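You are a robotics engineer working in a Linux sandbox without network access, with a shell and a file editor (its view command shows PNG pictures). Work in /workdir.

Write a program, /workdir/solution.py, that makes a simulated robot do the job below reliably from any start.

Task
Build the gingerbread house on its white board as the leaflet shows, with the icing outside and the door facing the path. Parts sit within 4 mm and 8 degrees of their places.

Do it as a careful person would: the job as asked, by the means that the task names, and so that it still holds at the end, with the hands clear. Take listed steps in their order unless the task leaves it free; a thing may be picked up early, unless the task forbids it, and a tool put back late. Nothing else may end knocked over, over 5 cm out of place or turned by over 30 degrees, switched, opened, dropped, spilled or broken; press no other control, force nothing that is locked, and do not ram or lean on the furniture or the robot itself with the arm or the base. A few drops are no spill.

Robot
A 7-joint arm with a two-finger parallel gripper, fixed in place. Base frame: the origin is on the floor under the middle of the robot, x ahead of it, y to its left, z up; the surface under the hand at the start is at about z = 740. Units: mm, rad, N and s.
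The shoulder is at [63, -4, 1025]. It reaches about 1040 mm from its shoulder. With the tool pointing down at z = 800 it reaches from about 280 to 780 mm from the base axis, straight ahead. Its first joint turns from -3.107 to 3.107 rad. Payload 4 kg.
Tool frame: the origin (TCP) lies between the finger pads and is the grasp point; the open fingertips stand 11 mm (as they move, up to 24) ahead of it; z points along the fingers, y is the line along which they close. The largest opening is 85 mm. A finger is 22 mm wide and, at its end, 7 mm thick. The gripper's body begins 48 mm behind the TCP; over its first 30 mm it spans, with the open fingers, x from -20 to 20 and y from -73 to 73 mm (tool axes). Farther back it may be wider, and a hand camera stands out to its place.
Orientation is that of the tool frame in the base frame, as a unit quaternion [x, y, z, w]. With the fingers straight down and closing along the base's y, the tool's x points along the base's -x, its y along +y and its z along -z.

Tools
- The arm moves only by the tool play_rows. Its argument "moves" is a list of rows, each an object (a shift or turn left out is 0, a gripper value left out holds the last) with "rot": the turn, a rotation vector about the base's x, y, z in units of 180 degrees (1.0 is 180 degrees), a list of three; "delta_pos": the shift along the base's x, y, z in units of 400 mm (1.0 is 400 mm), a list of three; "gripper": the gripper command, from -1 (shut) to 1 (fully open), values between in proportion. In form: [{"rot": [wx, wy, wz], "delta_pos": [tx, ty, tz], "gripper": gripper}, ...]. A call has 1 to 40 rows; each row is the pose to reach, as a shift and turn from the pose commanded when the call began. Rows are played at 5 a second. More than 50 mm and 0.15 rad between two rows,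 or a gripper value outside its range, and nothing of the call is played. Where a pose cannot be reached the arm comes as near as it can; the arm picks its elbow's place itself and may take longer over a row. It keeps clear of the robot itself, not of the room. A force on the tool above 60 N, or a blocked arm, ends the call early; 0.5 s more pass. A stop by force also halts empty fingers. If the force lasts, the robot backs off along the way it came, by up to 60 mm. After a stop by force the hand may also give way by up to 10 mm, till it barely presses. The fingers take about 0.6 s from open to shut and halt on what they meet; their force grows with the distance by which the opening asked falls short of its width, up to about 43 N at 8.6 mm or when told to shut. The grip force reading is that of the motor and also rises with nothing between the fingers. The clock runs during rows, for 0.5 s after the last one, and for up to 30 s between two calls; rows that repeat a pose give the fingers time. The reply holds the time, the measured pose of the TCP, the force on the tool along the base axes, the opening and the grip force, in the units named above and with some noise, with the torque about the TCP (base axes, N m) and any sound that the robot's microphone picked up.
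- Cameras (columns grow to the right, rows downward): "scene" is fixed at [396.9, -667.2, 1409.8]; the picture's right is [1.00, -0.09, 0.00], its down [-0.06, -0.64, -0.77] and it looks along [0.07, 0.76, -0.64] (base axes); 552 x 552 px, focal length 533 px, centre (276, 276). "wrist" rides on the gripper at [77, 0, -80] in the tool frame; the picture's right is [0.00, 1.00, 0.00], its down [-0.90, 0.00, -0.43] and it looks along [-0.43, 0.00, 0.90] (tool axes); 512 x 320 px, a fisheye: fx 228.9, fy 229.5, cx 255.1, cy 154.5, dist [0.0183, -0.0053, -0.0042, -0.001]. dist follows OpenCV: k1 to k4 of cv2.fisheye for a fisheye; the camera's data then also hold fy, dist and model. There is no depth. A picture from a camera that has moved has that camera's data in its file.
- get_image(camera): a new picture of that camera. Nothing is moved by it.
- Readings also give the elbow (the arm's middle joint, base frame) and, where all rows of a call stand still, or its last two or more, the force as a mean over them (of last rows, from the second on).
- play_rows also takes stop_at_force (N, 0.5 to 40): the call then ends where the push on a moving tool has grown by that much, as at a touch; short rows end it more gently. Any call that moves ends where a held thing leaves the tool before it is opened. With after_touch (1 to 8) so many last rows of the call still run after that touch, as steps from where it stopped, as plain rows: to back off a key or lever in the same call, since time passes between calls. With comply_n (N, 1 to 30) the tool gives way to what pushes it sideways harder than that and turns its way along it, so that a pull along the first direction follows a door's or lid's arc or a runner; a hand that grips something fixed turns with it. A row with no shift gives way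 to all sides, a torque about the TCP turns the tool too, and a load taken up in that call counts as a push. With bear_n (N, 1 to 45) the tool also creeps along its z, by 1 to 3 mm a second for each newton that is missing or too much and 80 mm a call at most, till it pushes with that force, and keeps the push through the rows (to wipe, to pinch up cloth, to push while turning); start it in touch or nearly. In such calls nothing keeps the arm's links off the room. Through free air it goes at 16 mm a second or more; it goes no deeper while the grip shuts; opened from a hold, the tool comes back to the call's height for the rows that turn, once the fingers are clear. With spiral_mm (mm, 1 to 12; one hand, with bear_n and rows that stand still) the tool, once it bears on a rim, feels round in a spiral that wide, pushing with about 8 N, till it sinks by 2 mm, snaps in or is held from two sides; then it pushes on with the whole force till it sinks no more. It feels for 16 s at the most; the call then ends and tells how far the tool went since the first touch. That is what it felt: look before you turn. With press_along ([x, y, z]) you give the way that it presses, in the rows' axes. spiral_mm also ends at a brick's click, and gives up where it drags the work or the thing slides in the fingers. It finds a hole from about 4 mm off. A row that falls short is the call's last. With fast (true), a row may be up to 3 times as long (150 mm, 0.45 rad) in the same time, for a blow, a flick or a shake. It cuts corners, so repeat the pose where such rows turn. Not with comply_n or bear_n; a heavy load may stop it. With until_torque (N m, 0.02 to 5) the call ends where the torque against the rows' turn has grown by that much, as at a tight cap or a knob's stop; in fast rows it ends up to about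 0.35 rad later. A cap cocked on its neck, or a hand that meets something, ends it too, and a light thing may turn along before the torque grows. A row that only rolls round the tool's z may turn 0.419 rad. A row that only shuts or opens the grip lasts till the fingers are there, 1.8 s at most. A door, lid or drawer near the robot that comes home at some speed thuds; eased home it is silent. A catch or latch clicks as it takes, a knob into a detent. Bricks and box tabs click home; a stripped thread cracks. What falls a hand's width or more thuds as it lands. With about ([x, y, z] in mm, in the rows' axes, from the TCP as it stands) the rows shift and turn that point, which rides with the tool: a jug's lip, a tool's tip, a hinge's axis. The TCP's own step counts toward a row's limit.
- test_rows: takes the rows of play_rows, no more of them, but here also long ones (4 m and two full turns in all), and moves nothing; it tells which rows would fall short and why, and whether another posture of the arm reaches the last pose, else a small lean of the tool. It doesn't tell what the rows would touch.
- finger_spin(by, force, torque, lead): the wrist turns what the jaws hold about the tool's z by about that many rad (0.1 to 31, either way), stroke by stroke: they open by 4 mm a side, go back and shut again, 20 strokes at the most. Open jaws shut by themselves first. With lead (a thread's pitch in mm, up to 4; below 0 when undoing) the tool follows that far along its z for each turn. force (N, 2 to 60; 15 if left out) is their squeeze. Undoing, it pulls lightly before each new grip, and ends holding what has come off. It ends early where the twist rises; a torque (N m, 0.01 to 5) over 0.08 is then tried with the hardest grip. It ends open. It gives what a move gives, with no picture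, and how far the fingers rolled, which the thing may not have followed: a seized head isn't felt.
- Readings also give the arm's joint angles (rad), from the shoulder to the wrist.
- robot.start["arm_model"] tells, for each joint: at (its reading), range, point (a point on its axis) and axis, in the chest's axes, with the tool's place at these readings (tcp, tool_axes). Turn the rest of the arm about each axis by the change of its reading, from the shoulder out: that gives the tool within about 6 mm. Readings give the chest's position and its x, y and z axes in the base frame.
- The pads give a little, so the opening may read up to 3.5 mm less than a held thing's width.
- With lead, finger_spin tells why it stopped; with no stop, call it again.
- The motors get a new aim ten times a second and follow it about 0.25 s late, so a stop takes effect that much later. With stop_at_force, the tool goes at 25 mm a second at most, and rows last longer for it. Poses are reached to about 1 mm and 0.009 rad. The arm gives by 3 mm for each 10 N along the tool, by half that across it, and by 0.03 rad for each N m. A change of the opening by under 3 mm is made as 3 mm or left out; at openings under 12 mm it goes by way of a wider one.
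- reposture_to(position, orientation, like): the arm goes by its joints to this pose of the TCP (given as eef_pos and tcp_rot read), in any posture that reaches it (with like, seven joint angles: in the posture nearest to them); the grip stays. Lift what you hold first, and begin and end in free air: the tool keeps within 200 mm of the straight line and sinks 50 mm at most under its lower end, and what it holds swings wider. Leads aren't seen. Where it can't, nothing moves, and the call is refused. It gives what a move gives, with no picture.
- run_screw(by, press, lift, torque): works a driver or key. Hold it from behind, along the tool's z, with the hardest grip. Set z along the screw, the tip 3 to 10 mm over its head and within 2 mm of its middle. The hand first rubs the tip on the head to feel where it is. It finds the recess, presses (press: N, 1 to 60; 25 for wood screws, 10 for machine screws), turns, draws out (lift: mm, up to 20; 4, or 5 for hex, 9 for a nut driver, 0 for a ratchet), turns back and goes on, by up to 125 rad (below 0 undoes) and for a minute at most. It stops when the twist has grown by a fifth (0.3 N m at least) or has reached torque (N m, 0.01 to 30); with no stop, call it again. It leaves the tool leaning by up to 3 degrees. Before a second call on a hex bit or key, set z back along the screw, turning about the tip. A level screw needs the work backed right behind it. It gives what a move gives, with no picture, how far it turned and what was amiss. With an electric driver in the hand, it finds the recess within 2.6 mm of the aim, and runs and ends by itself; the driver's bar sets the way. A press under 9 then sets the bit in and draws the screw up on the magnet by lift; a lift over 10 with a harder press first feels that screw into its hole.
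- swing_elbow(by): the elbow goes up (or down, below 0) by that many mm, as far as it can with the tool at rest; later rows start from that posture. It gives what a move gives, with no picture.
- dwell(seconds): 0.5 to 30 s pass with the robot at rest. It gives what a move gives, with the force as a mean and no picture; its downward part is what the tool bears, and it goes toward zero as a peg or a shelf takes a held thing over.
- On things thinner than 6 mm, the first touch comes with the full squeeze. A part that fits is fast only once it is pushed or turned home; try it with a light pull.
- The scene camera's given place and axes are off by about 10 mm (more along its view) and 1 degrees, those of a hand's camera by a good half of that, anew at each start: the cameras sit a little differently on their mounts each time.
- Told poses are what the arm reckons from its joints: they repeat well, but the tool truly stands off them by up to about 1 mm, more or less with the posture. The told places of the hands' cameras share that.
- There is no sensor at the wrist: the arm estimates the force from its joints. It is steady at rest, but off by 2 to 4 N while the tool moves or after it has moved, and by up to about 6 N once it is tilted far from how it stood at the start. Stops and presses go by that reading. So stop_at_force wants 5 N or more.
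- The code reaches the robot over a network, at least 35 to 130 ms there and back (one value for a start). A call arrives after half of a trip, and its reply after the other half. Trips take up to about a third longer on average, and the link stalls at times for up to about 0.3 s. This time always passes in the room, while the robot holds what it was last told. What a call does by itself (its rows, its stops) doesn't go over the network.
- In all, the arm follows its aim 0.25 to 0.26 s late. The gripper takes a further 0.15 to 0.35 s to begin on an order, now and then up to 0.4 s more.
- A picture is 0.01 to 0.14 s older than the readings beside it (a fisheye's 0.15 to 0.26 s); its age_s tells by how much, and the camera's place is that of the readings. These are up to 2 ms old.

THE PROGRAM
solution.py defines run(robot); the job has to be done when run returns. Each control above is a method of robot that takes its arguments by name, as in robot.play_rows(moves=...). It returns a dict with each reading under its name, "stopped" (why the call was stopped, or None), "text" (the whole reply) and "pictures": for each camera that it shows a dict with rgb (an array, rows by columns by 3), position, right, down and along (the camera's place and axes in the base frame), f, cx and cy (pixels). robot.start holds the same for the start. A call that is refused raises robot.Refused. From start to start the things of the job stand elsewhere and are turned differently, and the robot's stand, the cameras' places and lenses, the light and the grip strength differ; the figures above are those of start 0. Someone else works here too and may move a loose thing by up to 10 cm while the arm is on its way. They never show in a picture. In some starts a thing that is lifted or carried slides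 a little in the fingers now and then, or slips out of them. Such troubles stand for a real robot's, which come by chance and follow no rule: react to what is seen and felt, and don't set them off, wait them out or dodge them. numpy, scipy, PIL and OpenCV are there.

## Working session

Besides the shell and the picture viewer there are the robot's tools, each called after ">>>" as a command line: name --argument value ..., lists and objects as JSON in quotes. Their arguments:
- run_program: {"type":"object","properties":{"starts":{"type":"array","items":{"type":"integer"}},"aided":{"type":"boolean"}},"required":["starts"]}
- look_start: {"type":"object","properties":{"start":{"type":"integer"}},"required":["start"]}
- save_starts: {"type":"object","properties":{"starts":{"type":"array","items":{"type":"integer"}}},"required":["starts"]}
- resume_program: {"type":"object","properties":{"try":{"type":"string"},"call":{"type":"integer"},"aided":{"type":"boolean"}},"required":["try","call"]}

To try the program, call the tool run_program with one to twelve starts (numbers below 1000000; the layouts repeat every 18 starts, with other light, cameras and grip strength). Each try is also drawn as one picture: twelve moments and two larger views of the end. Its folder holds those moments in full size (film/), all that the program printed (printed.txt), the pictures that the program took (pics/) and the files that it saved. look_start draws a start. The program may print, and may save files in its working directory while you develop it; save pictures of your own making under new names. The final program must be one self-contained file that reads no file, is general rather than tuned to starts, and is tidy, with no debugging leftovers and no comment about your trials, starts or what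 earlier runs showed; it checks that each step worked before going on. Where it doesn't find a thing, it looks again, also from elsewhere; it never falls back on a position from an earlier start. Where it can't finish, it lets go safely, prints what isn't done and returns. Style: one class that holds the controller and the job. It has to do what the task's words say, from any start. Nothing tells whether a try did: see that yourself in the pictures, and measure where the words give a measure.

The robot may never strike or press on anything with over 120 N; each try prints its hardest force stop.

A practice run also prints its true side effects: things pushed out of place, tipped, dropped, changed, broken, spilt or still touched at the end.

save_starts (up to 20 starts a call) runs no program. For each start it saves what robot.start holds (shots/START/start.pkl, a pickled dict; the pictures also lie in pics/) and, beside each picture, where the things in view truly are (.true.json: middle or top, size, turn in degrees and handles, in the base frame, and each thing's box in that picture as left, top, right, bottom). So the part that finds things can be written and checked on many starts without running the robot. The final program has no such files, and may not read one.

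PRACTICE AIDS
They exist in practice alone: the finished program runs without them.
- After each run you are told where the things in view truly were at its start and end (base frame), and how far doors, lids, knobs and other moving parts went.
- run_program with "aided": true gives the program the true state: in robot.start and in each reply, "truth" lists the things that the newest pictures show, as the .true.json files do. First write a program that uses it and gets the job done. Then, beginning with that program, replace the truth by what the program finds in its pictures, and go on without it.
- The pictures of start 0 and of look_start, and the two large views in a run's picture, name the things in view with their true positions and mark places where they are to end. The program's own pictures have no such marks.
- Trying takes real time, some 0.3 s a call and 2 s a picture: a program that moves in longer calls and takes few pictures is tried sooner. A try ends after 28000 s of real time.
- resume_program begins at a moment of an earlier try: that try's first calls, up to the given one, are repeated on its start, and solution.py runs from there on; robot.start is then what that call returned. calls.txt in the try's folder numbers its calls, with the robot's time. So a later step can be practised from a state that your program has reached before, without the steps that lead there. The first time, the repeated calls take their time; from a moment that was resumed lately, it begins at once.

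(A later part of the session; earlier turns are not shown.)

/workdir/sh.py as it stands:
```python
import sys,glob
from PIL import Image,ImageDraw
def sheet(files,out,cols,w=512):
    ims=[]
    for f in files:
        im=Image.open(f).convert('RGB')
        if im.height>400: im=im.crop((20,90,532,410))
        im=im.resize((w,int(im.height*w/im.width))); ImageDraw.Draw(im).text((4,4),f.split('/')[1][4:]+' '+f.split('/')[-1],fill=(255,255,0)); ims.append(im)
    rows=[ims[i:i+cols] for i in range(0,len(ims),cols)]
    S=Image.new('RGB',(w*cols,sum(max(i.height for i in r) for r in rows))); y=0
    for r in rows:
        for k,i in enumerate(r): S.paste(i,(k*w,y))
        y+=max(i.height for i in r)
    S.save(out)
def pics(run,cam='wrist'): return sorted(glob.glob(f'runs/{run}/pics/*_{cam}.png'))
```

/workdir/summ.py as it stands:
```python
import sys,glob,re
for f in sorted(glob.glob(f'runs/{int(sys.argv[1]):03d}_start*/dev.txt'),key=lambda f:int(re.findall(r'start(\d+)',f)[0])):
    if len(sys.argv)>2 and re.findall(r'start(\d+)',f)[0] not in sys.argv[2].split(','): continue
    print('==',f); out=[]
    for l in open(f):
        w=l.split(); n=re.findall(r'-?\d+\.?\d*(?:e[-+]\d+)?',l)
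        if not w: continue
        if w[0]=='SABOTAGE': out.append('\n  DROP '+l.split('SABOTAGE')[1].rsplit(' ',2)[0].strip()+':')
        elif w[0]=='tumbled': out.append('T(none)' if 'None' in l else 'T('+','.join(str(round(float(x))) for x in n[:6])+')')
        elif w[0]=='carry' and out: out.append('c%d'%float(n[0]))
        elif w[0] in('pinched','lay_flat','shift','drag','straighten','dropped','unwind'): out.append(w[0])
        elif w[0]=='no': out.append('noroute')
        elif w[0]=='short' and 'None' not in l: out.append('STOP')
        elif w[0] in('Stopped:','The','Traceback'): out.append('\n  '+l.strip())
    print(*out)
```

View /workdir/v/a.png

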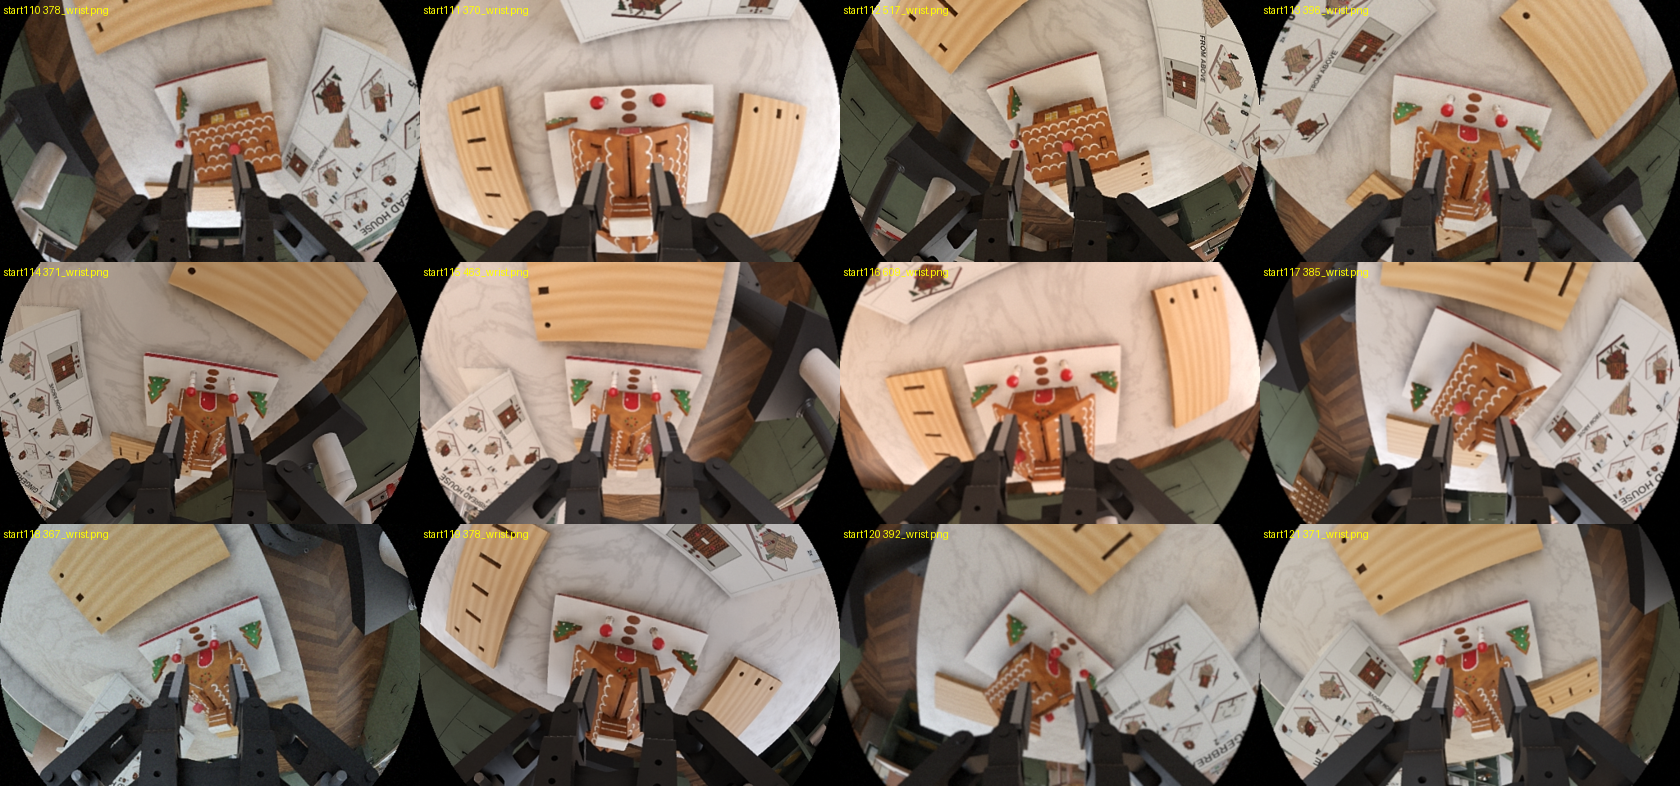

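```bash
cd /workdir && python - <<'EOF'
import re
for s in (110,112,115,116):
    L=[l.split() for l in open(f'runs/058_start{s}/calls.txt')]
    t=[float(l[1]) for l in L]
    print(s,[(L[i][0],round(t[i]-t[i-1])) for i in range(1,len(L)) if t[i]-t[i-1]>14])
EOF
ls runs/058_start116/pics | grep png | tr '\n' ' ' | sed 's/_wrist.png//g; s/_scene.png/s/g' | cut -c1-1500
```

```text
110 []
112 [('365', 32), ('389', 32), ('418', 32), ('447', 26)]
115 []
116 [('351', 20), ('358', 32), ('407', 32), ('496', 26)]
000s 000 002 005 009 013 016 019 025 029 032 034 035s 038 039s 041 042s 045 046s 052 053s 057 059 063 065 067 068s 071 072s 074 075s 078 079s 082 083s 089 090s 094 096 099 102 104 105s 108 109s 111 112s 115 116s 121 122s 126 129 131 133 134s 138 139s 141 142s 145 146s 151 152s 155 157 161 164 166 167s 169 170s 172 173s 176 177s 182 183s 186 188 192 195 197 198s 200 201s 203 204s 207 208s 214 215s 220 221s 223 224s 227 228s 230 232 233s 235 236s 238 239s 242 243s 248 249s 252 254 257 259 261 262s 265 266s 268 269s 272 273s 278 279s 283 285 289 291 293 294s 297 298s 300 301s 304 305s 310 311s 315 318 321 323 325 326s 329 330s 332 333s 336 337s 340 341s 344 345s 348 350 353 355 357 358s 360 363 364s 366 367s 370 374 375s 377 382 383s 387 388s 390 391s 395 396s 398 400 401s 404 405s 406s 408 409s 412 413s 416 423 425 426s 429 432 433s 436 437s 439 440s 443 444s 446 448 449s 451 452s 454 455s 458 459s 463 464s 467 468s 472 473s 475 476s 479 480s 482 484 485s 488 489s 490s 492 493s 496 497s 501 502s 507 508s 511 514 515s 518 521 522s 526 527s 529 530s 533 534s 536 538 539s 542 543s 544s 546 547s 548s 551 552s 553s 557 558s 559s 562 563s 564s 569 570s 571s 574 575s 578 580 583 585 587 588s 591 592s 594 595s 598 599s 602 603s 606 607s 609 610s 
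```

View /workdir/runs/058_start116/film.png

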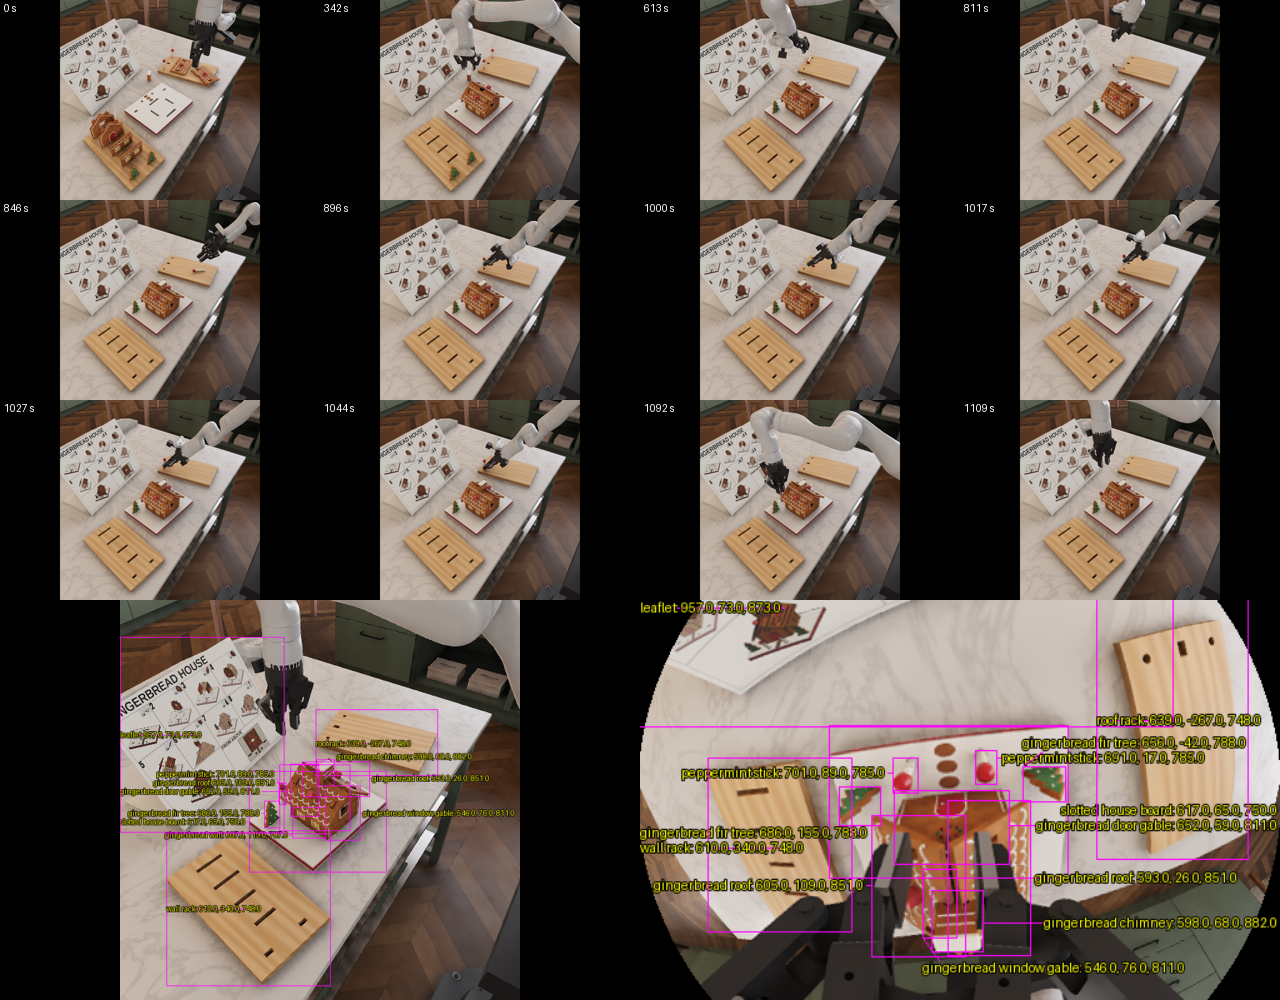

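```bash
cd /workdir && python - <<'EOF'
from sh import *
import glob
def f(s,n): return glob.glob(f'runs/058_start{s}/pics/{n:03d}_*.png')[0]
print(' '.join(x.split('/')[-1][:3] for x in pics('058_start112') if 335<int(x.split('/')[-1][:3])<400))
sheet([f(116,n) for n in (357,360,363,364,366,367,370,374,375,377,382,383)],'v/a.png',4,w=420)
EOF
```

```text
336 339 342 346 351 355 359 361 364 366 368 371 374 377 381 384 389 392 396 399
```

View /workdir/v/a.png

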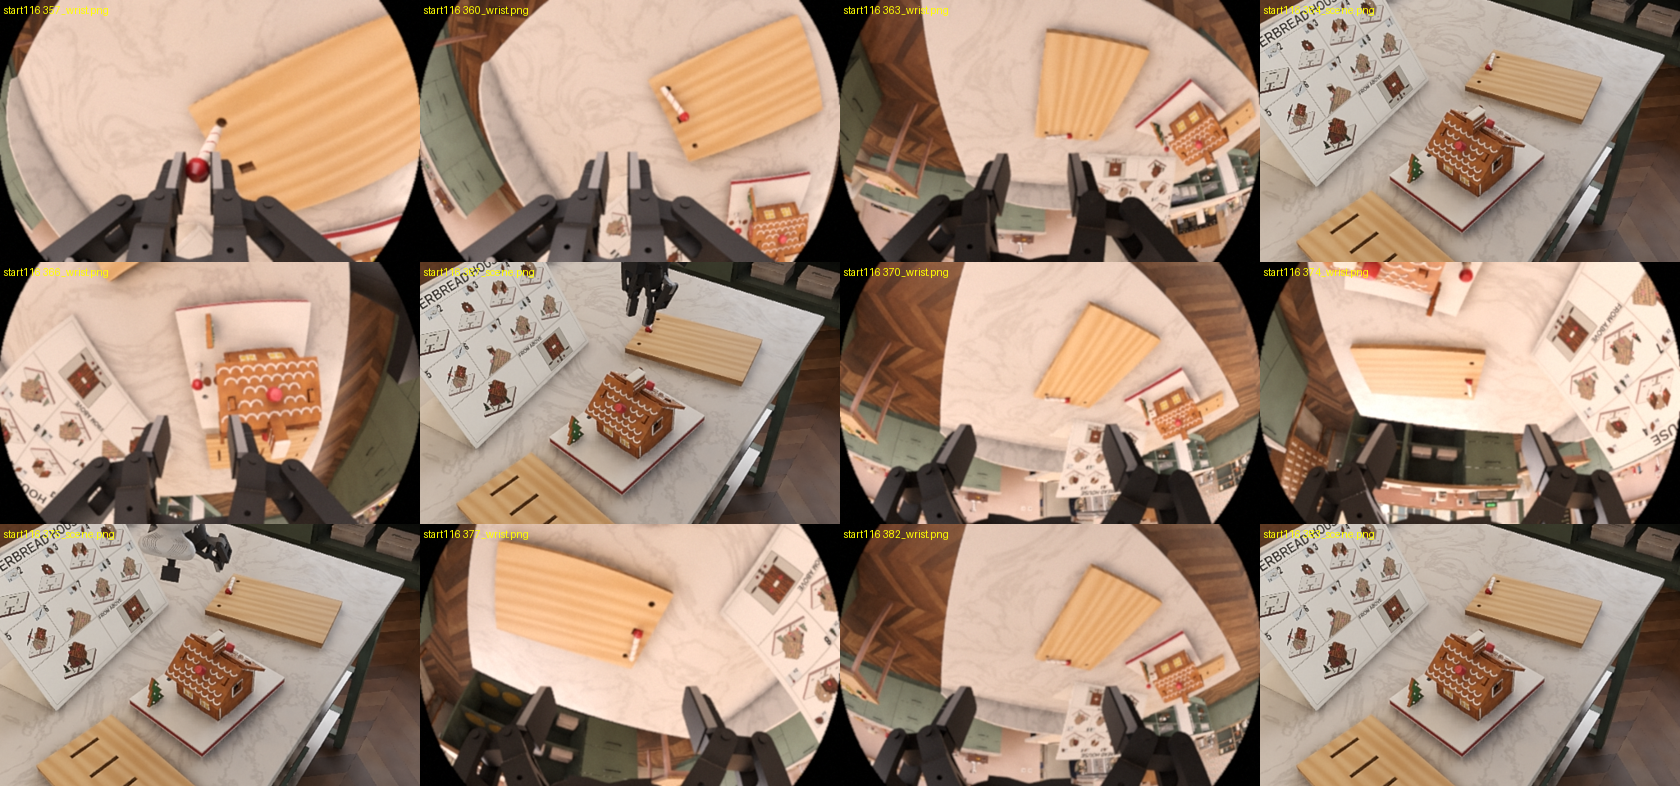

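```bash
cd /workdir && python - <<'EOF'
from sh import *
import glob
def f(s,n): return glob.glob(f'runs/058_start{s}/pics/{n:03d}_*.png')[0]
sheet([f(116,n) for n in (390,398,400,404,408,412,416,425,432,443,451,458)]+[f(112,n) for n in (366,368,371,374,377,381,392,399)],'v/a.png',4,w=400)
EOF
```

```text
(no output)
```

View /workdir/v/a.png

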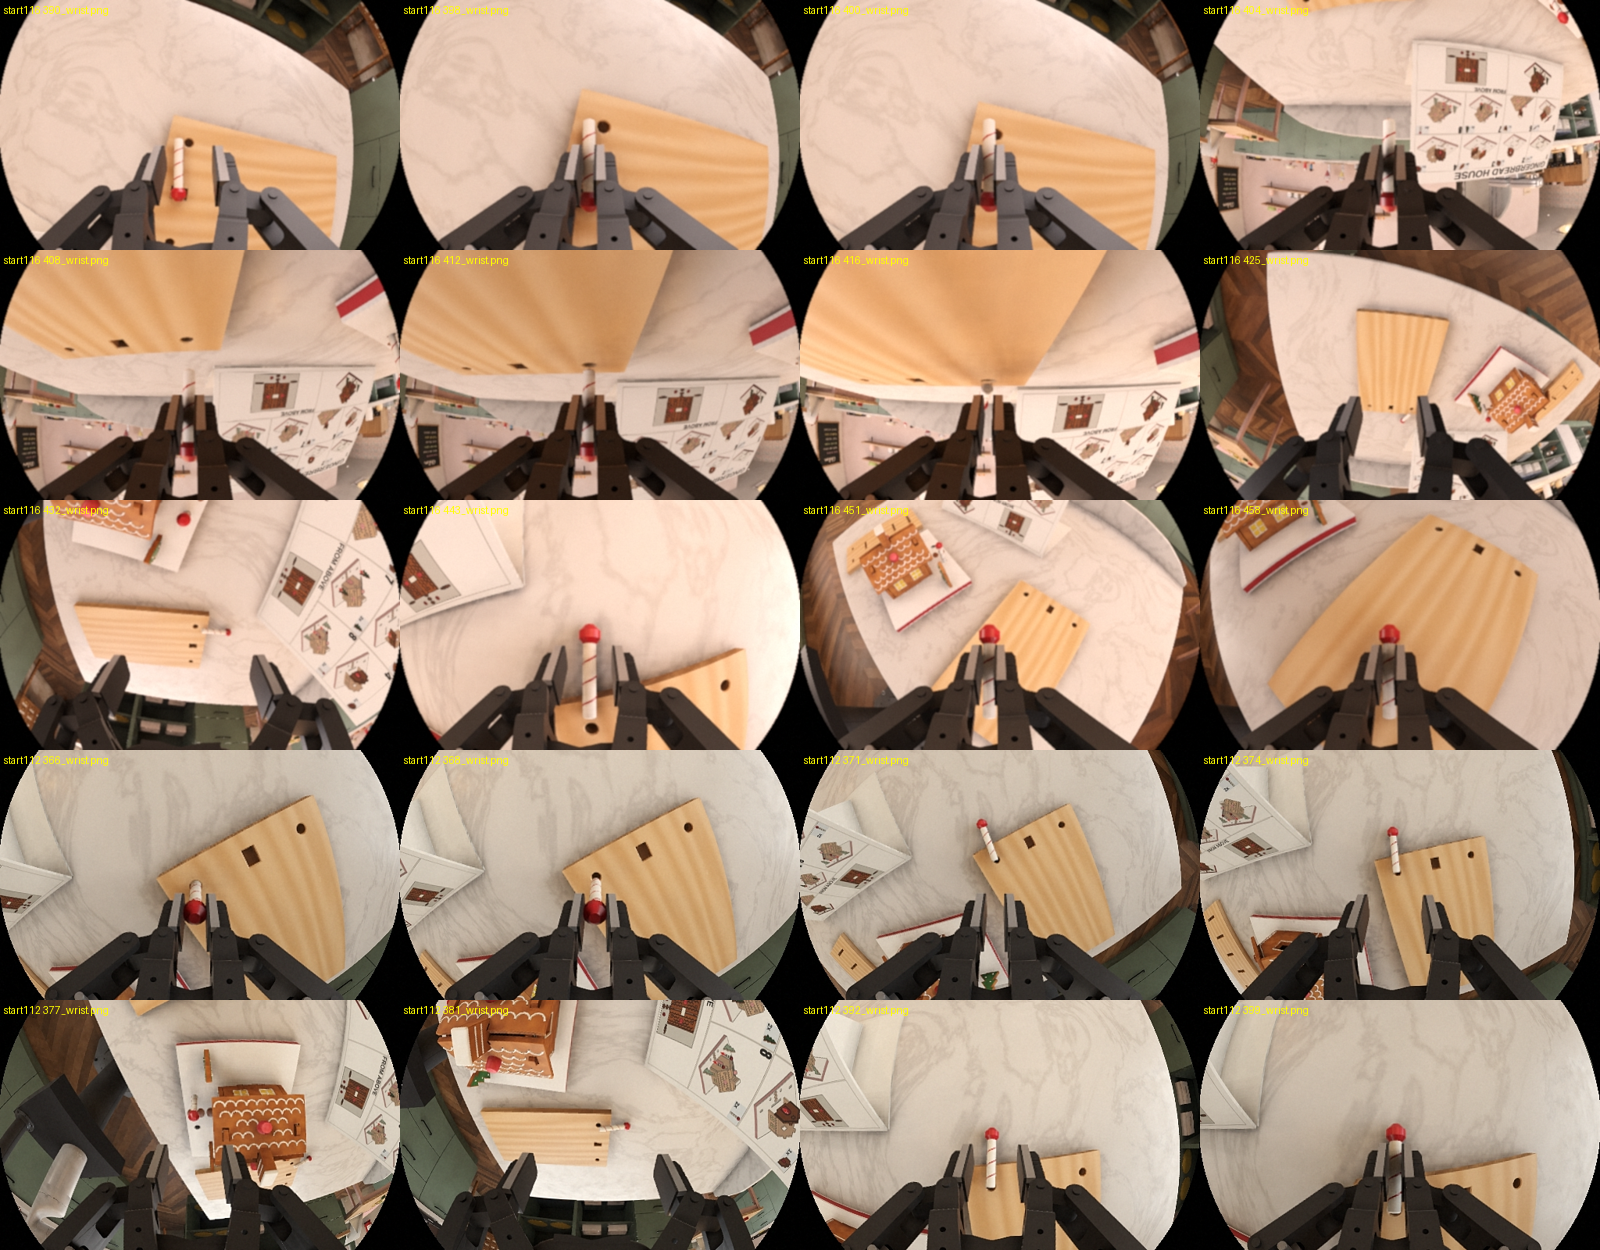

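```bash
cd /workdir && for f in runs/0*/dev.txt; do if ! grep -q SABOTAGE $f; then grep -H "dropped" $f | cut -c1-70; fi; done | head -50; echo; python - <<'EOF'
import glob,re
for r in ('033','037','039','047','058'):
    for d in sorted(glob.glob(f'runs/{r}_start*')):
        L=[l.split() for l in open(d+'/calls.txt')]
        t=[float(l[1]) for l in L]
        g=[(L[i][0],round(t[i]-t[i-1])) for i in range(1,len(L)) if t[i]-t[i-1]>24]
        if g: print(d,len(L),g)
EOF
```

```text
runs/019_start12/dev.txt:   dropped wall
runs/019_start5/dev.txt:   dropped roof
runs/019_start5/dev.txt:   dropped roof
runs/021_start18/dev.txt:   dropped window gable
runs/021_start18/dev.txt:   dropped roof
runs/021_start25/dev.txt:   dropped roof
runs/021_start25/dev.txt:   dropped roof
runs/021_start25/dev.txt:   dropped roof
runs/021_start27/dev.txt:   dropped roof
runs/022_start23/dev.txt:   dropped roof
runs/022_start26/dev.txt:   dropped chimney
runs/022_start27/dev.txt:   dropped roof
runs/022_start31/dev.txt:   dropped roof
runs/023_start26/dev.txt:   dropped chimney
runs/026_start38/dev.txt:   dropped roof
runs/026_start40/dev.txt:   dropped roof
runs/026_start45/dev.txt:   dropped stick
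runs/026_start48/dev.txt:   dropped roof
runs/032_start50/dev.txt:   dropped wall
runs/032_start51/dev.txt:   dropped roof
runs/032_start59/dev.txt:   dropped roof
runs/032_start60/dev.txt:   dropped wall
runs/049_start107/dev.txt:   dropped window gable

runs/033_start70 219 [('219', 32)]
runs/033_start73 392 [('169', 36)]
runs/037_start78 384 [('194', 36)]
runs/037_start79 451 [('172', 35), ('231', 39), ('254', 39)]
runs/037_start83 52 [('46', 33), ('52', 32)]
runs/039_start89 240 [('227', 32)]
runs/047_start105 396 [('321', 25)]
runs/047_start107 175 [('115', 32), ('160', 32)]
runs/058_start112 494 [('365', 32), ('389', 32), ('418', 32), ('447', 26)]
runs/058_start116 583 [('358', 32), ('407', 32), ('496', 26)]
```

```bash
cd /workdir && cp dev_wrapper.py solution.py && echo '{"kinds":["chimney","tree","stick"],"side":45}' > sabotage.json && cat solution.py
```

```text
import sys
sys.path.insert(0,'/workdir')
from dev import run
```

>>> run_program --starts '[0,4,6,8,10,15]'

```text
start 0: the program ran to its end; ended at 741 s after 318 calls; force stops 0; side effects: none; picture: runs/059_start0/film.png
truly, at the start (base frame, mm): slotted house board middle [532.0, 155.0, 750.0], turned 55.0 degrees; gingerbread window gable middle [602.0, 445.0, 807.0], turned -86.0 degrees; gingerbread door gable middle [542.0, 442.0, 807.0], turned -86.0 degrees; gingerbread wall middle [482.0, 438.0, 783.0], turned -86.0 degrees; gingerbread roof middle [564.0, -139.0, 768.0], turned -77.0 degrees; gingerbread fir tree middle [360.0, 472.0, 784.0], turned -86.0 degrees; peppermint stick middle [634.0, -62.0, 781.0], turned -77.0 degrees; gingerbread wall middle [422.0, 434.0, 783.0], turned -86.0 degrees; gingerbread roof middle [426.0, -261.0, 768.0],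 turned -138.0 degrees; gingerbread fir tree middle [365.0, 388.0, 784.0], turned -86.0 degrees; peppermint stick middle [661.0, -179.0, 781.0], turned -77.0 degrees; gingerbread chimney middle [749.0, -99.0, 767.0], turned -90.0 degrees; wall rack middle [482.0, 438.0, 748.0], turned -86.0 degrees
truly, at the end (base frame, mm): slotted house board middle [532.0, 155.0, 750.0], turned 55.0 degrees; gingerbread window gable middle [473.0, 195.0, 811.0], turned -125.0 degrees; gingerbread door gable middle [561.0, 135.0, 811.0], turned 55.0 degrees; gingerbread wall middle [487.0, 123.0, 787.0], turned -35.0 degrees; gingerbread roof middle [541.0, 200.0, 851.0], turned 145.0 degrees; gingerbread fir tree middle [364.0, 541.0, 760.0], turned 92.0 degrees; peppermint stick middle [634.0, -62.0, 781.0], turned -77.0 degrees; gingerbread roof middle [493.0, 130.0, 851.0], turned -35.0 degrees; gingerbread fir tree middle [365.0, 388.0, 784.0], turned -86.0 degrees; peppermint stick middle [661.0, -179.0, 781.0], turned -77.0 degrees; gingerbread chimney middle [516.0, 166.0, 882.0], turned -124.0 degrees; leaflet middle [843.0, 197.0, 873.0], turned -80.0 degrees; wall rack middle [482.0, 438.0, 748.0], turned -86.0 degrees
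Stopped: the tree has fallen and is nowhere to be seen. Not done: tree, tree, stick, stick.

start 4: the program ran to its end; ended at 779 s after 574 calls; force stops 0; side effects: none; picture: runs/059_start4/film.png
truly, at the start (base frame, mm): slotted house board middle [548.0, 51.0, 750.0], turned -100.0 degrees; gingerbread window gable middle [689.0, 382.0, 807.0], turned -82.0 degrees; gingerbread door gable middle [629.0, 373.0, 807.0], turned -82.0 degrees; gingerbread wall middle [570.0, 365.0, 783.0], turned -82.0 degrees; gingerbread roof middle [598.0, -236.0, 768.0], turned -91.0 degrees; gingerbread fir tree middle [445.0, 390.0, 784.0], turned -82.0 degrees; peppermint stick middle [684.0, -177.0, 781.0], turned -91.0 degrees; gingerbread wall middle [511.0, 356.0, 783.0], turned -82.0 degrees; gingerbread roof middle [441.0, -321.0, 768.0], turned -1.0 degrees; gingerbread fir tree middle [457.0, 306.0, 784.0], turned -82.0 degrees; peppermint stick middle [682.0, -297.0, 781.0], turned -91.0 degrees; gingerbread chimney middle [766.0, -111.0, 767.0], turned -83.0 degrees; wall rack middle [570.0, 365.0, 748.0], turned -82.0 degrees
truly, at the end (base frame, mm): slotted house board middle [548.0, 51.0, 750.0], turned -100.0 degrees; gingerbread window gable middle [619.0, 38.0, 811.0], turned 80.0 degrees; gingerbread door gable middle [514.0, 58.0, 811.0], turned -100.0 degrees; gingerbread wall middle [576.0, 98.0, 787.0], turned 169.0 degrees; gingerbread roof middle [616.0, -114.0, 771.0], turned -120.0 degrees; gingerbread fir tree middle [445.0, 390.0, 784.0], turned -82.0 degrees; peppermint stick middle [684.0, -177.0, 781.0], turned -91.0 degrees; gingerbread wall middle [557.0, -3.0, 787.0], turned -10.0 degrees; gingerbread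 roof middle [559.0, 7.0, 851.0], turned -10.0 degrees; gingerbread fir tree middle [457.0, 306.0, 784.0], turned -82.0 degrees; peppermint stick middle [682.0, -297.0, 781.0], turned -91.0 degrees; gingerbread chimney middle [766.0, -111.0, 767.0], turned -83.0 degrees; roof rack middle [558.0, -235.0, 748.0], turned -91.0 degrees; leaflet middle [877.0, 154.0, 873.0], turned -95.0 degrees
Stopped: the roof doesn't get to its place. Not done: tree, tree, roof, chimney, stick, stick.

start 6: the program ran to its end; ended at 2010 s after 766 calls; force stops 0; side effects: none; picture: runs/059_start6/film.png
truly, at the start (base frame, mm): slotted house board middle [508.0, 28.0, 750.0], turned 19.0 degrees; gingerbread window gable middle [639.0, 370.0, 807.0], turned -79.0 degrees; gingerbread door gable middle [580.0, 358.0, 807.0], turned -79.0 degrees; gingerbread wall middle [521.0, 346.0, 783.0], turned -79.0 degrees; gingerbread roof middle [573.0, -258.0, 768.0], turned -87.0 degrees; gingerbread fir tree middle [395.0, 364.0, 784.0], turned -79.0 degrees; peppermint stick middle [655.0, -193.0, 781.0], turned -87.0 degrees; gingerbread wall middle [462.0, 335.0, 783.0], turned -79.0 degrees; gingerbread roof middle [427.0, -283.0, 768.0], turned -27.0 degrees; gingerbread fir tree middle [412.0, 282.0, 784.0], turned -79.0 degrees; peppermint stick middle [662.0, -313.0, 781.0], turned -87.0 degrees; gingerbread chimney middle [781.0, -188.0, 767.0], turned -11.0 degrees; roof rack middle [533.0, -260.0, 748.0], turned -87.0 degrees
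truly, at the end (base frame, mm): slotted house board middle [508.0, 28.0, 750.0], turned 19.0 degrees; gingerbread window gable middle [486.0, 96.0, 811.0], turned -161.0 degrees; gingerbread door gable middle [520.0, -5.0, 811.0], turned 19.0 degrees; gingerbread wall middle [551.0, 62.0, 787.0], turned 109.0 degrees; gingerbread roof middle [463.0, 32.0, 851.0], turned -71.0 degrees; gingerbread fir tree middle [620.0, 9.0, 788.0], turned -161.0 degrees; peppermint stick middle [569.0, -35.0, 785.0], turned 0.0 degrees; gingerbread wall middle [454.0, 28.0, 787.0], turned -71.0 degrees; gingerbread roof middle [543.0, 59.0, 851.0], turned 109.0 degrees; gingerbread fir tree middle [433.0, -56.0, 788.0], turned 19.0 degrees; gingerbread chimney middle [503.0, 45.0, 882.0], turned 19.0 degrees; leaflet middle [856.0, 175.0, 873.0], turned -75.0 degrees; wall rack middle [521.0, 346.0, 748.0], turned -79.0 degrees
Stopped: the stick has fallen and is nowhere to be seen. Not done: stick.

start 8: the program ran to its end; ended at 1056 s after 571 calls; force stops 0; side effects: none; picture: runs/059_start8/film.png
truly, at the start (base frame, mm): slotted house board middle [617.0, 65.0, 750.0], turned 82.0 degrees; gingerbread window gable middle [727.0, 317.0, 807.0], turned -101.0 degrees; gingerbread door gable middle [668.0, 328.0, 807.0], turned -101.0 degrees; gingerbread wall middle [609.0, 340.0, 783.0], turned -101.0 degrees; gingerbread roof middle [679.0, -262.0, 768.0], turned -82.0 degrees; gingerbread fir tree middle [499.0, 404.0, 784.0], turned -101.0 degrees; peppermint stick middle [755.0, -191.0, 781.0], turned -82.0 degrees; gingerbread wall middle [550.0, 351.0, 783.0], turned -101.0 degrees; gingerbread roof middle [535.0, -261.0, 768.0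], turned -28.0 degrees; gingerbread fir tree middle [484.0, 321.0, 784.0], turned -101.0 degrees; peppermint stick middle [771.0, -310.0, 781.0], turned -82.0 degrees; gingerbread chimney middle [775.0, -76.0, 767.0], turned 118.0 degrees; roof rack middle [639.0, -268.0, 748.0], turned -82.0 degrees
truly, at the end (base frame, mm): slotted house board middle [617.0, 65.0, 750.0], turned 82.0 degrees; gingerbread window gable middle [546.0, 75.0, 811.0], turned -98.0 degrees; gingerbread door gable middle [652.0, 59.0, 811.0], turned 82.0 degrees; gingerbread roof middle [605.0, 109.0, 851.0], turned 172.0 degrees; gingerbread fir tree middle [657.0, -42.0, 788.0], turned 82.0 degrees; peppermint stick middle [691.0, 18.0, 785.0], turned -142.0 degrees; gingerbread wall middle [606.0, 119.0, 787.0], turned 172.0 degrees; gingerbread roof middle [593.0, 25.0, 851.0], turned -8.0 degrees; gingerbread fir tree middle [686.0, 155.0, 788.0], turned -98.0 degrees; peppermint stick middle [701.0, 89.0, 785.0], turned 3.0 degrees; gingerbread chimney middle [599.0, 67.0, 882.0], turned 82.0 degrees; leaflet middle [957.0, 73.0, 873.0], turned -86.0 degrees; roof rack middle [639.0, -268.0, 748.0], turned -82.0 degrees; wall rack middle [610.0, 340.0, 748.0], turned -101.0 degrees
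The house is built.

start 10: the program ran to its end; ended at 2606 s after 1175 calls; force stops 0; side effects: none; picture: runs/059_start10/film.png
truly, at the start (base frame, mm): slotted house board middle [534.0, 77.0, 750.0], turned -5.0 degrees; gingerbread window gable middle [674.0, 384.0, 807.0], turned -101.0 degrees; gingerbread door gable middle [615.0, 396.0, 807.0], turned -101.0 degrees; gingerbread wall middle [556.0, 407.0, 783.0], turned -101.0 degrees; gingerbread roof middle [594.0, -193.0, 768.0], turned -91.0 degrees; gingerbread fir tree middle [447.0, 472.0, 784.0], turned -101.0 degrees; peppermint stick middle [680.0, -134.0, 781.0], turned -91.0 degrees; gingerbread wall middle [498.0, 419.0, 783.0], turned -101.0 degrees; gingerbread roof middle [444.0, -196.0, 768.0], turned -26.0 degrees; gingerbread fir tree middle [430.0, 390.0, 784.0], turned -101.0 degrees; peppermint stick middle [678.0, -254.0, 781.0], turned -91.0 degrees; gingerbread chimney middle [749.0, -77.0, 767.0], turned -95.0 degrees; roof rack middle [554.0, -192.0, 748.0], turned -91.0 degrees; leaflet middle [885.0, 202.0, 873.0], turned -94.0 degrees; wall rack middle [556.0, 407.0, 748.0], turned -101.0 degrees
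truly, at the end (base frame, mm): slotted house board middle [534.0, 77.0, 750.0], turned -5.0 degrees; gingerbread window gable middle [540.0, 149.0, 811.0], turned 175.0 degrees; gingerbread door gable middle [531.0, 42.0, 811.0], turned -5.0 degrees; gingerbread wall middle [484.0, 99.0, 787.0], turned -95.0 degrees; gingerbread roof middle [493.0, 100.0, 851.0], turned -95.0 degrees; gingerbread fir tree middle [444.0, 466.0, 791.0], turned -102.0 degrees; gingerbread wall middle [587.0, 91.0, 787.0], turned 85.0 degrees; gingerbread roof middle [613.0, 98.0, 805.0], turned 86.0 degrees; gingerbread fir tree middle [431.0, 30.0, 788.0], turned -5.0 degrees; peppermint stick middle [678.0, -254.0, 781.0], turned -91.0 degrees; wall rack middle [555.0, 407.0, 748.0], turned -101.0 degrees
Stopped: the tree doesn't get to its place. Not done: tree, stick, stick.

start 15: the program ran to its end; ended at 1051 s after 530 calls; force stops 0; side effects: none; picture: runs/059_start15/film.png
truly, at the start (base frame, mm): slotted house board middle [654.0, -10.0, 750.0], turned -3.0 degrees; gingerbread window gable middle [714.0, 239.0, 807.0], turned -117.0 degrees; gingerbread door gable middle [661.0, 266.0, 807.0], turned -117.0 degrees; gingerbread wall middle [607.0, 292.0, 783.0], turned -117.0 degrees; gingerbread roof middle [655.0, -230.0, 768.0], turned -91.0 degrees; gingerbread fir tree middle [519.0, 384.0, 784.0], turned -117.0 degrees; peppermint stick middle [741.0, -172.0, 781.0], turned -91.0 degrees; gingerbread wall middle [553.0, 319.0, 783.0], turned -117.0 degrees; gingerbread roof middle [498.0, -293.0, 768.0], turned 55.0 degrees; gingerbread fir tree middle [481.0, 309.0, 784.0], turned -117.0 degrees; peppermint stick middle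 [738.0, -292.0, 781.0], turned -91.0 degrees; gingerbread chimney middle [833.0, -188.0, 767.0], turned 59.0 degrees; wall rack middle [607.0, 292.0, 748.0], turned -117.0 degrees
truly, at the end (base frame, mm): slotted house board middle [654.0, -10.0, 750.0], turned -3.0 degrees; gingerbread window gable middle [658.0, 61.0, 811.0], turned 177.0 degrees; gingerbread door gable middle [652.0, -45.0, 811.0], turned -3.0 degrees; gingerbread wall middle [604.0, 11.0, 787.0], turned -93.0 degrees; gingerbread roof middle [613.0, 11.0, 851.0], turned -94.0 degrees; gingerbread fir tree middle [552.0, -58.0, 788.0], turned 177.0 degrees; peppermint stick middle [612.0, -70.0, 787.0], turned -70.0 degrees; gingerbread roof middle [697.0, 6.0, 851.0], turned 86.0 degrees; gingerbread fir tree middle [750.0, -70.0, 788.0], turned 177.0 degrees; peppermint stick middle [738.0, -292.0, 781.0], turned -91.0 degrees; gingerbread chimney middle [655.0, 8.0, 882.0], turned 176.0 degrees; leaflet middle [950.0, 70.0, 873.0], turned -90.0 degrees; wall rack middle [607.0, 292.0, 748.0], turned -117.0 degrees; roof rack middle [615.0, -229.0, 748.0], turned -91.0 degrees
Stopped: the arm can't take the stick to its place. Not done: stick, stick.
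```

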